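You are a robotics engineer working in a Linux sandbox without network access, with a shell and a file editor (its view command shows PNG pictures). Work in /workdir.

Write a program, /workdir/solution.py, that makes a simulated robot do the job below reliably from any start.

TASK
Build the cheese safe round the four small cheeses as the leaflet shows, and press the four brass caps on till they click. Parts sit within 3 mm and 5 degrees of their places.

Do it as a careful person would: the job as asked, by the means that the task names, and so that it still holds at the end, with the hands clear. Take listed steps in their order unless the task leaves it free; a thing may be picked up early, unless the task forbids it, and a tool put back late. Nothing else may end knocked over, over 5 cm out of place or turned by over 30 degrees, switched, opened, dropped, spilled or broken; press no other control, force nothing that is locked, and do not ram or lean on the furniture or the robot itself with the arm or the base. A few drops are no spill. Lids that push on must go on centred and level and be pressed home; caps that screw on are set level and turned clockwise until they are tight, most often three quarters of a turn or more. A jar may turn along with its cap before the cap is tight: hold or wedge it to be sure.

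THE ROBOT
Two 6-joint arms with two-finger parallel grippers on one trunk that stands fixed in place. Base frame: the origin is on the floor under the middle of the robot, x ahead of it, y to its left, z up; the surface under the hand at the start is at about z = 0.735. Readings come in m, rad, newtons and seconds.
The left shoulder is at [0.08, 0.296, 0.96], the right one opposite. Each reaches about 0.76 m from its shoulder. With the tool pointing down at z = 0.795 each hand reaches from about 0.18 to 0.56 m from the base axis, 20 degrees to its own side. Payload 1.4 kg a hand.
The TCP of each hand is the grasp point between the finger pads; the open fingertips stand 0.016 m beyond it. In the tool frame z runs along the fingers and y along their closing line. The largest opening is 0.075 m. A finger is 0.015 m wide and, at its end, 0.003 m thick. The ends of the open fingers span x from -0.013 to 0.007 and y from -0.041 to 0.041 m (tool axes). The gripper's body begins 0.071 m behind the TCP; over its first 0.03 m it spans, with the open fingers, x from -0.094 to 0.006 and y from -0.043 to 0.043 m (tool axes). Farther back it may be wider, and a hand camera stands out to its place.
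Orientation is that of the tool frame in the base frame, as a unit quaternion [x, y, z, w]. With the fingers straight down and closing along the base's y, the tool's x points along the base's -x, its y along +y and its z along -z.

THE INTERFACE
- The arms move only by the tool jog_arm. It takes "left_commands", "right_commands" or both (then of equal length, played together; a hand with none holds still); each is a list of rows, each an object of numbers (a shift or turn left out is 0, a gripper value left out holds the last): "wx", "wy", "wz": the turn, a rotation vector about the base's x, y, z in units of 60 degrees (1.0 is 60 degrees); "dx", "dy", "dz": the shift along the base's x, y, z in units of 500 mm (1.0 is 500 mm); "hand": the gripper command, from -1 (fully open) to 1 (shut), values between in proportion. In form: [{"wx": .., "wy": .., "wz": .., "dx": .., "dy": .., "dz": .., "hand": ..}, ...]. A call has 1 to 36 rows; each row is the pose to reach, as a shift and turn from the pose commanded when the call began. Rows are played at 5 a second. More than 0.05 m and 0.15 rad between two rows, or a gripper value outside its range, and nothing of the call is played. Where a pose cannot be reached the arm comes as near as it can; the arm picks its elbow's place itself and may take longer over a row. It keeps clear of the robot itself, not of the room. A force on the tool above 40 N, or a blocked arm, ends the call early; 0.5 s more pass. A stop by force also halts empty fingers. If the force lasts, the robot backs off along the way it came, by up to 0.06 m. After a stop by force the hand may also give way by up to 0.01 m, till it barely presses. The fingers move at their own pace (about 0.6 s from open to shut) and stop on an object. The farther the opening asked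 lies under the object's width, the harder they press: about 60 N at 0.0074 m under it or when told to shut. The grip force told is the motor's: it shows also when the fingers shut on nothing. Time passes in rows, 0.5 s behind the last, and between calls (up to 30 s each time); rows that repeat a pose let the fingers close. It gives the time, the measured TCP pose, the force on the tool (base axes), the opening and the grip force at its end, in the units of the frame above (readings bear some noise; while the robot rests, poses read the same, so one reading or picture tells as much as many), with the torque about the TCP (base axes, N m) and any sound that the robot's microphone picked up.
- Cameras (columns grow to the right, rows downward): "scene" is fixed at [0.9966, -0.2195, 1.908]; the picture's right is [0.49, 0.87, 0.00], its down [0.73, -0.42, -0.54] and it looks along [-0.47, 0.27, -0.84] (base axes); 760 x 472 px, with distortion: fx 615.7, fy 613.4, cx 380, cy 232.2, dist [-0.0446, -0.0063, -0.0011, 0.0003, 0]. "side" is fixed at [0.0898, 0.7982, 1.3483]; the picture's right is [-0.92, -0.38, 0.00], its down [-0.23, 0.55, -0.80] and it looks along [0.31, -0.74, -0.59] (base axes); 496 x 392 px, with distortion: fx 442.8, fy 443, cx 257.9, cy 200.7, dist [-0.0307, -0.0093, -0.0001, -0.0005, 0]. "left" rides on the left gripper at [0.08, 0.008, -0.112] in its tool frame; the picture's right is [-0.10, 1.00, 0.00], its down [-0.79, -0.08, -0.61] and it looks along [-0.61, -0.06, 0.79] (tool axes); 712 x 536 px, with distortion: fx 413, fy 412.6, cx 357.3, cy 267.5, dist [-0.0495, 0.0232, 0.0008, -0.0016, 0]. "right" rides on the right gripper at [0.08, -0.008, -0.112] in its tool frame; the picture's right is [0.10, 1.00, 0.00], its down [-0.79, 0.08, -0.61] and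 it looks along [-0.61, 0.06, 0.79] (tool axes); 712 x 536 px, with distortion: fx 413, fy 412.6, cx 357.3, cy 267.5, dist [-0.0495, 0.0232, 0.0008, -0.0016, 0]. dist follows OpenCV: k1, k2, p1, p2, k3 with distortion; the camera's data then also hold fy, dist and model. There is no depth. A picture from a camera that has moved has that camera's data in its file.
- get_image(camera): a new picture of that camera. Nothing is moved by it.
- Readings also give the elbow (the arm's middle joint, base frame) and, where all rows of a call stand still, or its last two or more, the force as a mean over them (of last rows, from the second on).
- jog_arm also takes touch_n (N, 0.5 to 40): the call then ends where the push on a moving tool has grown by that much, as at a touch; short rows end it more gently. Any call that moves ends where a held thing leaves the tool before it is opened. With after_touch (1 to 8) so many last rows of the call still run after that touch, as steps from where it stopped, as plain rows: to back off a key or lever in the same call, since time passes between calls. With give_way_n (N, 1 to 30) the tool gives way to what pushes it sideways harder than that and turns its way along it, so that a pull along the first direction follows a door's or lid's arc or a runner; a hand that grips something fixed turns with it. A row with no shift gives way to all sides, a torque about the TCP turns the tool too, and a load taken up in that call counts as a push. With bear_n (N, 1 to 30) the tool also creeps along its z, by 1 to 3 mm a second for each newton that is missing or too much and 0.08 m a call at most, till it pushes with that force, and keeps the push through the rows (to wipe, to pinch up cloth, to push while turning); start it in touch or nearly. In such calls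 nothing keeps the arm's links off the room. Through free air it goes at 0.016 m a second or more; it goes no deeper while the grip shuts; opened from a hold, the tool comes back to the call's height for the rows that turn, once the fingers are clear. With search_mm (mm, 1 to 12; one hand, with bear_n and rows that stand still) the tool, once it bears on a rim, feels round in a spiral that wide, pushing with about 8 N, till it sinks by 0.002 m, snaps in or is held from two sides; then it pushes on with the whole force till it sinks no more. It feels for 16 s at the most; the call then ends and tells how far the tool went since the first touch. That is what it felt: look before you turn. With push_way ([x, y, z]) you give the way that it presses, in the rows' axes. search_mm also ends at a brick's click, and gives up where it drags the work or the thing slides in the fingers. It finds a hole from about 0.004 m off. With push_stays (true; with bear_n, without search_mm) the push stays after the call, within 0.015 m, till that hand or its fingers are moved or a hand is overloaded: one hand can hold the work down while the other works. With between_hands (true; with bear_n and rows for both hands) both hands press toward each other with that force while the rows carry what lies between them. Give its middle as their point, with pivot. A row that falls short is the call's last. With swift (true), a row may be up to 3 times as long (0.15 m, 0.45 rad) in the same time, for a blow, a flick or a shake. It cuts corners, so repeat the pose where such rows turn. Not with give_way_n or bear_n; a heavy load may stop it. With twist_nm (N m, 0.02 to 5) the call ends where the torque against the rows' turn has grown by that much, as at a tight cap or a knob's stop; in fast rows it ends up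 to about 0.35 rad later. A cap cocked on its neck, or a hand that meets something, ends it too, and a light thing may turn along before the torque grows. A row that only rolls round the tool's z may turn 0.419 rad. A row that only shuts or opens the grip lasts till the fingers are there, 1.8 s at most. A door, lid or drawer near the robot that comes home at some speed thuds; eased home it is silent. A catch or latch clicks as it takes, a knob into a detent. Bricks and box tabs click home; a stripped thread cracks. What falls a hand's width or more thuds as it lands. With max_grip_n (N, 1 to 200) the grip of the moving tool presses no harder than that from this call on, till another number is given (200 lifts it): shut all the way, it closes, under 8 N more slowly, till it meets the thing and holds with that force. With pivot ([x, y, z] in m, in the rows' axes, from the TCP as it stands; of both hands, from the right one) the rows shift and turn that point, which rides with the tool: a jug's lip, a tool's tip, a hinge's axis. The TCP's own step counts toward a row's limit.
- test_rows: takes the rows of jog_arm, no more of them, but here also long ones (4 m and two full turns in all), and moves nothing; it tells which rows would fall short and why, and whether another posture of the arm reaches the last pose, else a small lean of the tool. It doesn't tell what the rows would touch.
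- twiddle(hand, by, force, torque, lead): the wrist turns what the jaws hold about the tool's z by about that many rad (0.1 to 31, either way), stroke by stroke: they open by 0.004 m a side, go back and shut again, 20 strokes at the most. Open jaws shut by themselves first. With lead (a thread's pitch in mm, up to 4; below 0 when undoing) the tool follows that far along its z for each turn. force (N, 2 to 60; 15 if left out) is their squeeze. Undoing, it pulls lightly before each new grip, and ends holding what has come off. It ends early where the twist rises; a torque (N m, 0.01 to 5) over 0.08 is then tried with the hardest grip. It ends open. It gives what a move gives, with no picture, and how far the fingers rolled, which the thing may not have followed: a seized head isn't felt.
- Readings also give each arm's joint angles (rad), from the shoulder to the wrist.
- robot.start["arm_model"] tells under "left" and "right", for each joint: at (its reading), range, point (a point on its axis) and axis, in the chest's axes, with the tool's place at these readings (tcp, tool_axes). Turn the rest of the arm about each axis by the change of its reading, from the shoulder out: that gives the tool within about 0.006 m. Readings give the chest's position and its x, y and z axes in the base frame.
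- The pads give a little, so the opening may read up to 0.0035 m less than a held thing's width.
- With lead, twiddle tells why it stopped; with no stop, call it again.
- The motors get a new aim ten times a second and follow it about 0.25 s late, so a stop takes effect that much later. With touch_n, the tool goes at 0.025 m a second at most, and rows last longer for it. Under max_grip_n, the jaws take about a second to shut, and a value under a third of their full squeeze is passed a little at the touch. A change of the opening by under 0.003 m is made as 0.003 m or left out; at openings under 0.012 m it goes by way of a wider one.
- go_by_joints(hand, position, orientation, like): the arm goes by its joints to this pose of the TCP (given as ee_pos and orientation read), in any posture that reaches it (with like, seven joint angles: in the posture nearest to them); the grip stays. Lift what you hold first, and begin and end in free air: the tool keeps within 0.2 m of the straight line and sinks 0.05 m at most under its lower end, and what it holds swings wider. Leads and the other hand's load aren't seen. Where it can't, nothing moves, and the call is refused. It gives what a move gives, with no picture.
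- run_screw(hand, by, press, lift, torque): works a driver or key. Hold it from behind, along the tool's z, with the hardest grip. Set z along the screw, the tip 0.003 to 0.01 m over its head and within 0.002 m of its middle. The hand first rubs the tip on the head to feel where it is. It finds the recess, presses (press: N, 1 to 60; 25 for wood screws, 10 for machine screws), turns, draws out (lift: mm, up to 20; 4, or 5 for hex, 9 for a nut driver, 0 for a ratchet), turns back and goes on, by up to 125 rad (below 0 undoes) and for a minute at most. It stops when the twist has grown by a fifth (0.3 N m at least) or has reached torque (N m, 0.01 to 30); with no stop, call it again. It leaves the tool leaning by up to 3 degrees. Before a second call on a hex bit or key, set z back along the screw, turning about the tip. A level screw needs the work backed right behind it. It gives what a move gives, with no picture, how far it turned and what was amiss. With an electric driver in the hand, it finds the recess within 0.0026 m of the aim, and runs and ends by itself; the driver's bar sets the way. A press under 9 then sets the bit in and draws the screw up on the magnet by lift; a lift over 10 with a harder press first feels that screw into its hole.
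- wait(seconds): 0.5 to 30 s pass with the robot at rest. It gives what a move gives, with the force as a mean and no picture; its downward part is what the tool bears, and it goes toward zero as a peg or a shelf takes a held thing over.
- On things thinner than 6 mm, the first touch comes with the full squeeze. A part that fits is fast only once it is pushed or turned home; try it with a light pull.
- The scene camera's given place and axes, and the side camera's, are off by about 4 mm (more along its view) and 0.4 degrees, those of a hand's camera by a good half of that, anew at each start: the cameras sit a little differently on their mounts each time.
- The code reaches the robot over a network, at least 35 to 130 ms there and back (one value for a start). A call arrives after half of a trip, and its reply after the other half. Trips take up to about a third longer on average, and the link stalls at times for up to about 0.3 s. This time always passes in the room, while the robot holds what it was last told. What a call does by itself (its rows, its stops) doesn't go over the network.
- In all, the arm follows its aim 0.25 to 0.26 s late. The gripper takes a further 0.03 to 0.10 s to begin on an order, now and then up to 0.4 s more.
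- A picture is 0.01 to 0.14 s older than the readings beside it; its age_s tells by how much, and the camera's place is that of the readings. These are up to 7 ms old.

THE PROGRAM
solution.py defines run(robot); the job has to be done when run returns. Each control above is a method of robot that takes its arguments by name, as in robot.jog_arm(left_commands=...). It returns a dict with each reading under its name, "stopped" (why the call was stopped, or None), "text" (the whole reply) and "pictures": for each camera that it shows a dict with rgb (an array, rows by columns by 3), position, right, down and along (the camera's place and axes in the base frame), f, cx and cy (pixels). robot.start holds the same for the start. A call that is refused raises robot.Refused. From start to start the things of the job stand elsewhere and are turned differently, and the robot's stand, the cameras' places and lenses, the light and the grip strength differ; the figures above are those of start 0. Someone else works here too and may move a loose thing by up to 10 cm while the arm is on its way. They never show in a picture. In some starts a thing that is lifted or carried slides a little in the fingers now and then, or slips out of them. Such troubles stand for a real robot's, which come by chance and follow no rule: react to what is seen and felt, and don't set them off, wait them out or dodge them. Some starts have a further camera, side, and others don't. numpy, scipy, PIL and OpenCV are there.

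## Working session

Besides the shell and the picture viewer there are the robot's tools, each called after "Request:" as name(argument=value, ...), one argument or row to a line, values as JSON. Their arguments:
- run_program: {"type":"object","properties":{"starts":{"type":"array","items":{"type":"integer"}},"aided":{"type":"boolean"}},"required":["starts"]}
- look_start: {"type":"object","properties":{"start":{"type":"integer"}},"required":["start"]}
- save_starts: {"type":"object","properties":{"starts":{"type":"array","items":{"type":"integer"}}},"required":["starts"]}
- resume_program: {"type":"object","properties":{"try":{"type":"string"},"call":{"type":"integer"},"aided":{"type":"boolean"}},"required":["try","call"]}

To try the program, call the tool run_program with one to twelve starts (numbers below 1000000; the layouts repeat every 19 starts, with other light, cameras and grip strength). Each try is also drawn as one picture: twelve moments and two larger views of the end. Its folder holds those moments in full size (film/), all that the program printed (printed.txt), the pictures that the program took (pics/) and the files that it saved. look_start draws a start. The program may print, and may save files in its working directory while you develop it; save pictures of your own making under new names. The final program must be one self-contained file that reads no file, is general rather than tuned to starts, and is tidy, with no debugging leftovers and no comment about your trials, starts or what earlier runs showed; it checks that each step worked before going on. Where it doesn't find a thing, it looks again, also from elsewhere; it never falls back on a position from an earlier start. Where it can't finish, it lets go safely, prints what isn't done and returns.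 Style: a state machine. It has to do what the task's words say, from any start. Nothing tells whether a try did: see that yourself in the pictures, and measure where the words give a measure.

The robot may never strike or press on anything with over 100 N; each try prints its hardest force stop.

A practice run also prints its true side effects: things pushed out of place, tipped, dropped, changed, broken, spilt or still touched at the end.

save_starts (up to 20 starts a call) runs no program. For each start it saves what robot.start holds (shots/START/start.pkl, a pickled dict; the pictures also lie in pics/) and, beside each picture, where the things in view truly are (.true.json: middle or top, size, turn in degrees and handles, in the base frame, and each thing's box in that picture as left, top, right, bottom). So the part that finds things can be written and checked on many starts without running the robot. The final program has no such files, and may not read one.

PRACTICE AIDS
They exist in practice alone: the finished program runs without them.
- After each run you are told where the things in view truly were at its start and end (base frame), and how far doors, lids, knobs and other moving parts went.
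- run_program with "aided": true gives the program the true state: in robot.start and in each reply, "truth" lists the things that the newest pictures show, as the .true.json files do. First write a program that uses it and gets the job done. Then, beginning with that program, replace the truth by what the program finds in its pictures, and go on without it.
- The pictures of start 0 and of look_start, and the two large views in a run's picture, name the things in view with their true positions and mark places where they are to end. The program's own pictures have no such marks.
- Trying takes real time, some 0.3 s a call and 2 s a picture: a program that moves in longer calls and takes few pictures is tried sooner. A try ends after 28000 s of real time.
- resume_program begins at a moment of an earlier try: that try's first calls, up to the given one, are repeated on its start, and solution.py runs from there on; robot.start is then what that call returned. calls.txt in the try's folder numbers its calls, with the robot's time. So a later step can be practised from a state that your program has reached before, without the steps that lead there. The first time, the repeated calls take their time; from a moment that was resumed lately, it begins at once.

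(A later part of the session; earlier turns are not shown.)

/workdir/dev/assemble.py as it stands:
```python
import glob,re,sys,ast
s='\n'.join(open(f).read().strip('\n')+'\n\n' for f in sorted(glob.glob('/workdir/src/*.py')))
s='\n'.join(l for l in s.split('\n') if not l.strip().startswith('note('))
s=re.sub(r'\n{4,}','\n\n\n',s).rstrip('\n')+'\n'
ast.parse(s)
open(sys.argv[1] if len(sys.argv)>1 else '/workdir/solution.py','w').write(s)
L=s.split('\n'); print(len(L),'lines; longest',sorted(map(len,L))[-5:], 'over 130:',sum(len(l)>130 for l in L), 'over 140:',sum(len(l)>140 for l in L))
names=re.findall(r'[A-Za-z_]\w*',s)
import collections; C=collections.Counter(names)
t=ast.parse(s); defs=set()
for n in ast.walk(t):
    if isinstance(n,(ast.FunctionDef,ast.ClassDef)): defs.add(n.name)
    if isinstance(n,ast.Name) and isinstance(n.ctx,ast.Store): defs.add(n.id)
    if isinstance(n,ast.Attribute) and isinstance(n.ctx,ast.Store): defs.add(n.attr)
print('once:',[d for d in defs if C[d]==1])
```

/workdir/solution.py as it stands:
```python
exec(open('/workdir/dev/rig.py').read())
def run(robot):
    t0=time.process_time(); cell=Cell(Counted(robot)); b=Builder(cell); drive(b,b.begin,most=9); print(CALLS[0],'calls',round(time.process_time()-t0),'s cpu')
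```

```bash
cd /workdir && cat src/50_belief.py
```

```text
# ---------------------------------------------------------------- where things are, and how surely

class Belief:
    """One Kalman filter over the arms' errors, the cameras' errors and the poses of all things."""

    def __init__(self):
        self.cov, self.nodes = np.zeros((0, 0)), []

    def add(self, node, cov):
        node.block = slice(len(self.cov), len(self.cov) + len(cov))
        self.cov = np.pad(self.cov, (0, len(cov)))
        self.cov[node.block, node.block] = cov
        self.nodes.append(node)

    def relative(self, origin, node):
        """A node's pose in the axes of another (None for the room's), and how that varies with the state."""
        T, J = node.locate()
        if origin is None:
            return T, J
        A, K = origin.locate()
        T = inv(A) @ T
        return T, J - adjoint(inv(T)) @ K

    def doubt(self, origin, node, slips=()):
        """The covariance of a relative pose; larger by some (node, covariance) slips, if these are supposed."""
        J = self.relative(origin, node)[1]
        return J @ self.cov @ J.T + sum(J[:, other.give] @ cov @ J[:, other.give].T for other, cov in slips)

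    def learn(self, origin, node, information, evidence):
        """Takes in a measurement of a node's pose, given as a change from what relative() tells."""
        T, J = self.relative(origin, node)
        shared = self.cov @ J.T
        prior = J @ shared
        mix = np.linalg.inv(np.eye(6) + information @ prior)
        wanted = T @ step_pose(prior @ mix @ evidence)
        self.correct(shared @ mix @ evidence)
        rest = pose_step(inv(self.relative(origin, node)[0]) @ wanted)
        self.correct(shared @ mix @ information @ rest)
        self.cov -= shared @ mix @ information @ shared.T
        self.cov = (self.cov + self.cov.T) / 2

    def correct(self, change):
        for node in self.nodes:
            node.correct(change[node.block])

    def rewrite(self, block, J, noise):
        """Replaces some states by J times the old state, plus noise."""
        rows = J @ self.cov
        own = rows @ J.T + noise
        self.cov[block], self.cov[:, block] = rows, rows.T
        self.cov[block, block] = own


class Node:
    """A part of the filter's state. Its last six entries are those that may give way at any time."""

    @property
    def give(self):
        return slice(self.block.stop - 6, self.block.stop)

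    def loosen(self, cov):
        self.belief.cov[self.give, self.give] += cov


class Frame(Node):
    """A pose that rides on a parent, or stands in the room."""

    def __init__(self, belief, T, cov, parent=None):
        self.belief, self.local, self.parent = belief, T, parent
        belief.add(self, cov)

    @property
    def T(self):
        return self.local if self.parent is None else self.parent.T @ self.local

    def locate(self):
        T, J = (np.eye(4), np.zeros((6, len(self.belief.cov)))) if self.parent is None else self.parent.locate()
        J = adjoint(inv(self.local)) @ J
        J[:, self.block] += np.eye(6)
        return T @ self.local, J

    def correct(self, change):
        self.local = self.local @ step_pose(change)

    def reset(self, T, cov, parent=None):
        self.local, self.parent = T, parent
        self.belief.rewrite(self.block, np.zeros((6, len(self.belief.cov))), cov)

    def hand_to(self, parent):
        """From now on it rides on another parent."""
        self.local, J = self.belief.relative(parent, self)
        self.parent = parent
        self.belief.rewrite(self.block, J, 0)


# ---------------------------------------------------------------- an arm's chain
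# Joints: swing, shoulder, elbow, wrist pitch, wrist yaw and roll, all zero with the arm straight up.

UPPER_ARM, FOREARM, WRIST, BEND = 0.264, 0.25225, 0.074, 0.2402
WRIST_TO_TCP = shift(0.044, 0, 0.16635)
JOINT_AXES = (2, 1, 1, 1, 0, 2)
LOWEST = np.array([-2.5, -1.5359, 0.0349, -1.5359, -1.5359, -2.0595])
HIGHEST = np.array([2.5, 2.0595, 3.0543, 1.5359, 1.5359, 2.0595])
WEIGHTS = ((1, 0.13, 1.2), (2, 0.12, 1.0), (3, 0.04, 0.45), (4, 0.03, 0.4), (5, 0.08, 0.6))   # link, reach, kg


class Chain(Node):
    """An arm's links: as its motors report them, and as they truly lie, which is learnt from pictures."""

    LINKS, SAG, PLAY, SLOP = slice(0, 36), slice(36, 40), 40, slice(41, 47)
    SLOP_SIZE = np.array([0.1, 0.07, 0.08, 0.12, 0.1, 0.1]) * DEG

    def __init__(self, belief, side, q):
        self.belief, self.q, self.slack = belief, q, 0.0
        self.root = np.array([0.06, 0.3 if side == "left" else -0.3, 0.96])
        self.drawn = [shift(*self.root), shift(0.02, 0, 0), pose(ry(-BEND), (0, 0, UPPER_ARM)),
                      pose(ry(BEND), (0, 0, FOREARM)), shift(0, 0, WRIST), np.eye(4)]
        self.errors = np.zeros(47)
        self.errors[self.SAG], self.errors[self.PLAY] = np.array([0.03, 0.03, 0.4, 0.4]) * DEG, 0.15 * DEG
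        links = np.repeat([(7 * MM, 0.7 * DEG)] + [(0.7 * MM, 0.08 * DEG)] * 5, 3, 1)
        links[np.arange(6), 3 + np.array(JOINT_AXES)] = np.array([1.5, 1.5, 1.5, 2.5, 2.5, 3]) * DEG
        belief.add(self, np.diag(np.r_[links.ravel(), np.array([0.06, 0.08, 0.25, 0.3, 0.05]) * DEG, self.SLOP_SIZE] ** 2))
        self.correct(0)

    def correct(self, change):
        self.errors += change
        self.built = [D @ step_pose(e) for D, e in zip(self.drawn, self.errors[self.LINKS].reshape(6, 6))]

    def wobble(self, times):
        """A slip of the joints, so many times their usual slop."""
        return self, np.diag((times * self.SLOP_SIZE) ** 2)

    @staticmethod
    def unfold(links, q):
        frames = [np.eye(4)]
        for j, link in enumerate(links):
            frames.append(frames[-1] @ link @ pose(turn_about(JOINT_AXES[j], q[..., j])))
        return frames[1:] + [frames[-1] @ WRIST_TO_TCP]

    def reported(self, q):
        """The tool's pose as the robot reads and takes it."""
        return self.unfold(self.drawn, q)[-1]

    def strain(self, q):
        """The torques that the arm's weight puts on shoulder, elbow and wrist."""
        F = self.unfold(self.drawn, q)
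        moments = [(k, kg * 9.81, F[k][..., :3, 3] + reach * F[k][..., :3, 2]) for k, reach, kg in WEIGHTS]
        return np.stack([sum(w * (np.cross(UP, p - F[j][..., :3, 3]) * F[j][..., :3, JOINT_AXES[j]]).sum(-1)
                             for k, w, p in moments if k >= j) for j in range(1, 5)], -1)

    def frames(self, q):
        """Where the links and, last, the tool truly lie at these joint readings."""
        true = q + self.errors[self.SLOP]
        true[..., 0] += self.slack * self.errors[self.PLAY]
        true[..., 1:5] += self.errors[self.SAG] * self.strain(q)
        return self.unfold(self.built, true)

    @property
    def T(self):
        return self.frames(self.q)[-1]

    def locate(self):
        F = self.frames(self.q)
        back, own = inv(F[-1]), np.zeros((6, len(self.errors)))
        for j in range(6):
            own[:, 6 * j:6 * j + 6] = adjoint(back @ (F[j - 1] if j else np.eye(4)) @ self.built[j])
        joints = own[:, np.arange(6) * 6 + 3 + JOINT_AXES]
        own[:, self.SAG], own[:, self.PLAY], own[:, self.SLOP] = joints[:, 1:5] * self.strain(self.q), joints[:, 0] * self.slack, joints
        J = np.zeros((6, len(self.belief.cov)))
        J[:, self.block] = own
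        return F[-1], J

    def advance(self, q, asked=None):
        """The joints now read q, after being asked along some postures. What was learnt about their slop fades.
        The swing joint has play: the arm trails its motor, from -1 to 1 times that play."""
        asked = q[None] if asked is None else asked
        way = np.maximum(np.abs(asked - self.q).max(0) - 0.3 * DEG, np.abs(q - self.q))
        keep = np.exp(-(way + 0.3 * way.max()) / (np.array([1, 12, 12, 12, 12, 5]) * DEG))
        J = np.zeros((6, len(self.belief.cov)))
        J[:, self.give] = np.diag(keep)
        self.belief.rewrite(self.give, J, np.diag(self.SLOP_SIZE ** 2 * (1 - keep ** 2)))
        self.errors[self.SLOP] *= keep
        friction, swing = min(abs(asked[-1, 0] - q[0]), 0.4 * DEG), self.q[0]
        for aim, lag in [(a, friction + 0.02 * DEG) for a in asked[:, 0]] + [(q[0], 0.08 * DEG)]:
            step = np.clip(swing, aim - lag, aim + lag) - swing
            swing, self.slack = swing + step, np.clip(self.slack - step / max(self.errors[self.PLAY], 0.05 * DEG), -1, 1)
        self.q = q

    def joints_for_reported(self, T):
        """Joint readings for reported tool poses; out of reach, those of the stretched arm."""
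        W = (T @ inv(WRIST_TO_TCP))[..., :3, 3] - self.root
        swing = heading(W)
        M = rz(-swing) @ T[..., :3, :3]
        yaw, pitch = -np.arcsin(np.clip(M[..., 1, 2], -1, 1)), np.arctan2(M[..., 0, 2], M[..., 2, 2]) % (2 * np.pi)
        N = rx(-yaw) @ ry(-pitch) @ M
        out, up = np.hypot(W[..., 0], W[..., 1]) - 0.02 - WRIST * np.sin(pitch), W[..., 2] - WRIST * np.cos(pitch)
        fold = np.arccos(np.clip((out ** 2 + up ** 2 - UPPER_ARM ** 2 - FOREARM ** 2) / (2 * UPPER_ARM * FOREARM), -1, 1))
        shoulder = np.arctan2(out, up) - np.arctan2(FOREARM * np.sin(fold), UPPER_ARM + FOREARM * np.cos(fold))
        return np.stack([swing, shoulder, fold + BEND, pitch - shoulder - fold - BEND, yaw, heading(N[..., 0])], -1)

    def joints_for(self, T, rounds=4):
        """Joint readings that truly bring the tool to T, and how many rad are to spare (below 0: out of reach)."""
        q = self.joints_for_reported(T)
        for _ in range(rounds):
            q = self.joints_for_reported(T @ inv(self.frames(q)[-1]) @ self.reported(q))
        return q, self.spare(q)

    @staticmethod
    def spare(q):
        limits = np.minimum(q - LOWEST, HIGHEST - q).min(-1)
        return np.minimum(np.minimum(limits, q[..., 2] - BEND - 0.15), 1.35 - np.abs(q[..., 4]))
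```

```bash
cd /workdir && cp -r src /tmp/src_049 && awk 'length>125 && $0 !~ /^ *note\(/ {print FILENAME":"FNR":"length": "$0}' src/*.py | sed 's#src/##' | cut -c1-230; python3 dev/assemble.py /tmp/sol.py; python3 -m pyflakes /tmp/sol.py 2>&1 | head; python3 -m pycodestyle --max-line-length=130 /tmp/sol.py 2>&1 | head -5
```

```text
20_solids.py:167:134:             out[near] = shape.hides(T[:3, 3], apply(T, short), margin if shape.hides(T[:3, 3], T[None, :3, 3], margin)[0] == 0 else 0)
25_parts.py:20:128:     slab = Solid(np.array([(*(c * r), z) for c in CORNERS for r, z in ((88, 0), (90, 2.6), (90, 27.8), (89.8, BASE_TOP))]) * MM)
25_parts.py:31:128:     slats = np.vstack([line((-55, y, DECK), (55, y, DECK), (0, -1, 0), UP, LIGHT if y < 55 else ANY, 9) for y in middles + 3.5])
25_parts.py:35:128:     rings = [samples((out * r + (RING, RING, z)) * MM, np.cross(UP, out), out * (22.9 - r) + UP * (11.5 - z), out * side, BRASS)
25_parts.py:103:126: SHAPES = {"base": base_shape(), "roof": roof_shape(), "panel": panel_shape(), "rack": rack_shape(), "post": post_shape(False),
25_parts.py:104:130:           "cheese": cheese_shape(WHITE), "shaded cheese": cheese_shape(ANY), "cap": cap_shape(True), "bare cap": cap_shape(False),
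25_parts.py:105:137:           "leaflet": leaflet_shape(), "stand": slab_shape(104, 25, 21), "holder": slab_shape(96, 75, 18), "whole post": post_shape(True)}
26_hand.py:17:126:     solids, edges = [box((-95, 8), 50, (-110, -68)), box((-20, 9), 50, (-75, -56)), box((0, 85), 7, (-135, -122)), camera], []
30_camera.py:60:129:         return np.stack([above(0.17 - red, 0.1) * above(red + 0.1, 0.08) * above(0.33 - yellow, 0.14) * above(light - 4.85, 0.5),
45_seek.py:26:130:     hole, rim = (np.percentile(pick(picture.rgb, picture.project(apply(T, hoop(r, 0) * MM))[None])[..., 0], 25) for r in (2, 6.8))
45_seek.py:79:130:                 score += weight * np.hstack([pick(image, part) for part in np.array_split(uv, 1 + len(grid) // 30000, 1)]).mean(0)
45_seek.py:89:127:     """A post or a panel that has fallen, and may lie or lean in any way. It is sought as a few rods, in several views at once.
45_seek.py:90:128:     A rod is its two ends, the way that it faces, its width, the cue in which it stands out (below zero, sinks in) and a weight.
45_seek.py:122:148:             worth = np.linalg.norm(side, axis=1) * (np.clip(-3 * (T[:, :3, :3] @ facing * unit(P[:, 2])).sum(1) - 0.6, 0, 1) if facing.any() else 1)
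45_seek.py:124:161:             a, b = (np.clip(np.sign(cue) * (pick(picture.cues(blur)[abs(cue)], middle) - pick(picture.cues(blur)[abs(cue)], uv)), -1, 1) for uv in (left, right))
45_seek.py:141:138:                 score[(np.linalg.norm(middles - middles[best[-1]], axis=1) < 0.008) & (T[:, :3, 2] @ T[best[-1], :3, 2] > 0.98)] = -np.inf
45_seek.py:156:133:         "base": [Clue(SHAPES["base"], 9, square, [(fence(76, 76, 28), PALE, 0.6), (spots((-40, 0, 40), (-40, 0, 40), 21), PALE, 0.4),
45_seek.py:164:135:             (spots(pins, 0, (136, 142, 148)), GOLD, 0.5), (spots(pins, 0, (50, 80, 110)), GOLD, 0.2), (fence(99, 21, 14), WALNUT, 0.5),
45_seek.py:168:140:         "cheese": [Clue(SHAPES["cheese"], 5, [0], [(hoop(11, 24), PALE, 1), (hoop(36, 17), PALE, -0.8)], shift(0, 0, 0.005), (4, 10), 0.45),
45_seek.py:169:134:                    Clue(SHAPES["cheese"], 5, [0], [(hoop(9, 24), PALE, 1), (hoop(36, 20), PALE, -0.8)], LYING["cheese"], (2, 4), 0.45,
45_seek.py:171:126:         "cap": [Clue(SHAPES["bare cap"], 3, [0], [(hoop(5.5, 9), GOLD, 1), (hoop(22, 9), GOLD, -1)], rest, (1, 2), 0.45, 0.75)
50_belief.py:170:136:         own[:, self.SAG], own[:, self.PLAY], own[:, self.SLOP] = joints[:, 1:5] * self.strain(self.q), joints[:, 0] * self.slack, joints
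60_arm.py:78:139:         poses = [between(A, B, share) for A, B in zip([self.sent] + poses, poses) for share in shares(A, B, 0.049, 0.148)] + poses[-1:] * 2
60_arm.py:121:135:         return placed(F[-1], np.array([(-4, tip, 0, 18), (-4, -tip, 0, 18), (-25, 0, -40, 45), (-44, 30, -70, 52), (-44, -30, -70, 52),
60_arm.py:138:140:             mine, others = self.bulk(F, opening), other.bulk(other.frames(np.array([other.q, *other.claims])), other.opening).reshape(-1, 4)
60_arm.py:159:129:         directions = [UP, unit(UP - T[:3, 2]), -T[:3, 2]] + [unit((np.cos(a), np.sin(a), 0.4)) for a in np.arange(8) * np.pi / 4]
60_arm.py:228:127:         """Goes round everything to a posture, aiming high for the joints' drag. If it comes first, the other arm makes way."""
60_arm.py:245:133:                 rows = int(1.35 * max(steps[0] / 0.044, steps[1] / 0.135, np.abs(corner - start).max() / 0.17)) + 1 + (len(leg) == 1)
60_arm.py:277:137:         """Takes the hand up and away. If the arm is too short for that, an empty hand backs along its fingers, or the shoulder lifts."""
60_arm.py:294:129:         """The posture for a tool pose raised by some height. Where the arm is too short for that, the shoulder does the rest."""
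70_cell.py:45:127:             cov = spread(size, size) if self.fallen else spread(np.array([1, 1, 0.3]) * size, np.array([0.3, 0.3, 1.5]) * size)
70_cell.py:162:127:         shares = {t: self.in_view(picture, t) for t in self.known() if t in wanted or t.kind in LANDMARKS and t not in members}
70_cell.py:226:129:         """Looks all over a picture, and at some former poses, for the missing things of a kind. Takes in those that it finds."""
70_cell.py:254:128:         """Enters a thing that has been found. A cap, being small, and a cheese that may have tumbled have to be found twice."""
70_cell.py:257:130:         fit = Fit(picture, self.sight(picture, eye.T, clue.shape, self.blockers()), inv(eye.T) @ T, clue.doubt(T, 2, 2), self.rng,
70_cell.py:293:134:         """Looks from a new side at where a post or panel got away. Seeks it in the last few such views, also at some likely poses."""
70_cell.py:297:132:             thing.views = thing.views[-4:] + [(picture, self.cameras[picture.camera].T, {arm: arm.q for arm in self.arms.values()})]
70_cell.py:302:128:         views = [(picture, eye, unexplained(picture, eye, [(T, s.painted or s.solids) for T, s in blockers if s not in unlike]))
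70_cell.py:311:134:         best, T = max([(merit(T), T) for T in poses] + [(merit(T) + 0.04, T) for T in (thing.T, *haunts)], key=lambda entry: entry[0])
70_cell.py:371:128:         good = self.lenses[arm.side].shows(P, 25) & (np.linalg.norm(P, axis=1) < 0.4 + (1.2 * but.shape.radius if but else 0.1))
70_cell.py:383:129:         views, steep = [], bool(thing and thing.astray and thing.kind == "cheese")      # only from above is it plain how it lies
70_cell.py:385:127:             for q in self.vantages(arm, spot, (0.3, 0.36) if thing is None or thing.shape.radius < 0.1 else (0.36, 0.46))[:40]:
70_cell.py:386:131:                 merit = 4 * self.in_sight(arm, q, own, thing).mean() + self.in_sight(arm, q, others) @ worth - arm.stride(arm.q, q)
70_cell.py:387:143:                 merit += 0.5 * max((self.in_sight(arm, q, t.T[:3, 3] + 0.08 * np.c_[CORNERS, (0.3,) * 4], t).mean() for t in marks), default=0)
75_plan.py:14:132:         self.entry = {"rack": RECESS, "cheese": 3, "post": SHOULDER, "panel": POST_TOP - SHOULDER, "roof": 23, "cap": 11}[kind] * MM
75_plan.py:32:136:         return sideways < 2.8 * MM and offset[2] < self.proud + 2.2 * MM and tilt < {"cheese": 4.5, "cap": 12}.get(self.kind, 2.2) * DEG
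75_plan.py:45:131:         """The poses in which the part is right. It first meets the safe by entry above them, and may be let go by shorts above."""
75_plan.py:133:131:             yield frames[0] @ T, frames[1] @ held, (tilt / 60) ** 2 + (bank / 18) ** 2 + abs(yaw - square) / 20 + square % 180 / 90
75_plan.py:156:134:         for grip in about_z(24) @ moved(T, (0.02 - short - low[:, 0].mean(), -low[:, 1].mean(), 0.008 + short / 5 - low[:, 2].min())):
75_plan.py:168:129:     "panel": Handling(12, 60, 10, 35, upright_grips(2, [(x, 107, abs(x) / 30) for x in range(-40, 41, 20)], range(-30, 81, 10))),
75_plan.py:172:137:     "awkward cap": Handling(18, 7, 9, 35, lying_cap_grips([a + b for a in range(0, 360, 90) for b in range(-20, 21, 10)], (-12, 0, 12))),
75_plan.py:175:136:     "fallen panel": Handling(12, 60, 6, 45, [*upright_grips(2, [(x, 107, abs(x) / 30) for x in range(-45, 46, 15)], range(-60, 81, 10)),
75_plan.py:176:129:                                              *upright_grips(2, [(-56, z, 1.5) for z in range(45, 106, 12)], range(20, 91, 10))]),
75_plan.py:224:130:     cost = np.vstack([along(arm, T, [UP * short], how.ajar, [thing], above, need) + short / place.fall for short in place.shorts])
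75_plan.py:250:127:         """Picks a seat for the thing as it now lies in the fingers, rather the one that it had. Tells whether there is any."""
75_plan.py:270:132:             cost = self.how.costs + 8 * (1 - ways @ unit((arm.root - thing.middle) * (1, 1, 0))) + cell.rng.uniform(0, whim, len(T))
75_plan.py:288:131:     poses = (pose(None, free)[:, None] @ about_z(18) @ moved(rest, -apply(rest, thing.shape.middle) * (1, 1, 0))).reshape(-1, 4, 4)
80_build.py:44:127:         """With both arms out of the way, the fixed cameras look for what is missing; each hand's camera finds its bearings."""
80_build.py:134:126:         """A part that sits askew in a place is set again first. Else the hardest open place gets the part that suits it best.
80_build.py:135:127:         Where no part can go straight there, one goes by way of another place or of a spot on the table, or is raked nearer."""
80_build.py:250:127:         for choice in (planned, free, slots, stations) if self.fumbles % 6 < 4 and not self.weary else (slots, stations, free):
80_build.py:299:132:         """Brings the load above its place, and the other hand to where its camera sees both: to several spots, if doubt is left."""
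80_build.py:330:128:         """A square foot into a square hole: tilted, one corner dips in, slides into the hole's corner, and the rest follows."""
80_build.py:382:136:         low = (1, -1)[np.argmin(awkwardness(arm, tools, self.how.width, [thing], -1) + self.cell.rng.uniform(0, 0.3 + self.retries, 2))]
80_build.py:387:149:                 arm.jiggle(self.push(moved(self.seat() @ aim(low, end), -0.006 * UP) @ inv(thing.local), apply(thing.local, end * TONGUE), -UP), 0.7)
80_build.py:418:126:         thing.reset(inv(carrier.T) @ moved(self.seat(), UP * high), spread(np.array([1.5, 1.5, 1.5 + high / MM]), 2), carrier)
80_build.py:434:126:         """Takes a cap anew from above, and presses harder and harder until it clicks. If that fails twice, it is set anew."""
80_build.py:515:133:         print("Not done: " + ", ".join(f"{count} x {kind}" for kind, count in left.items()) if left else "The cheese safe is built.")
2614 lines; longest [140, 143, 148, 149, 161] over 130: 33 over 140: 4
once: ['squeeze', 'wrap']
python3.13: No module named pyflakes
python3.13: No module named pycodestyle
```

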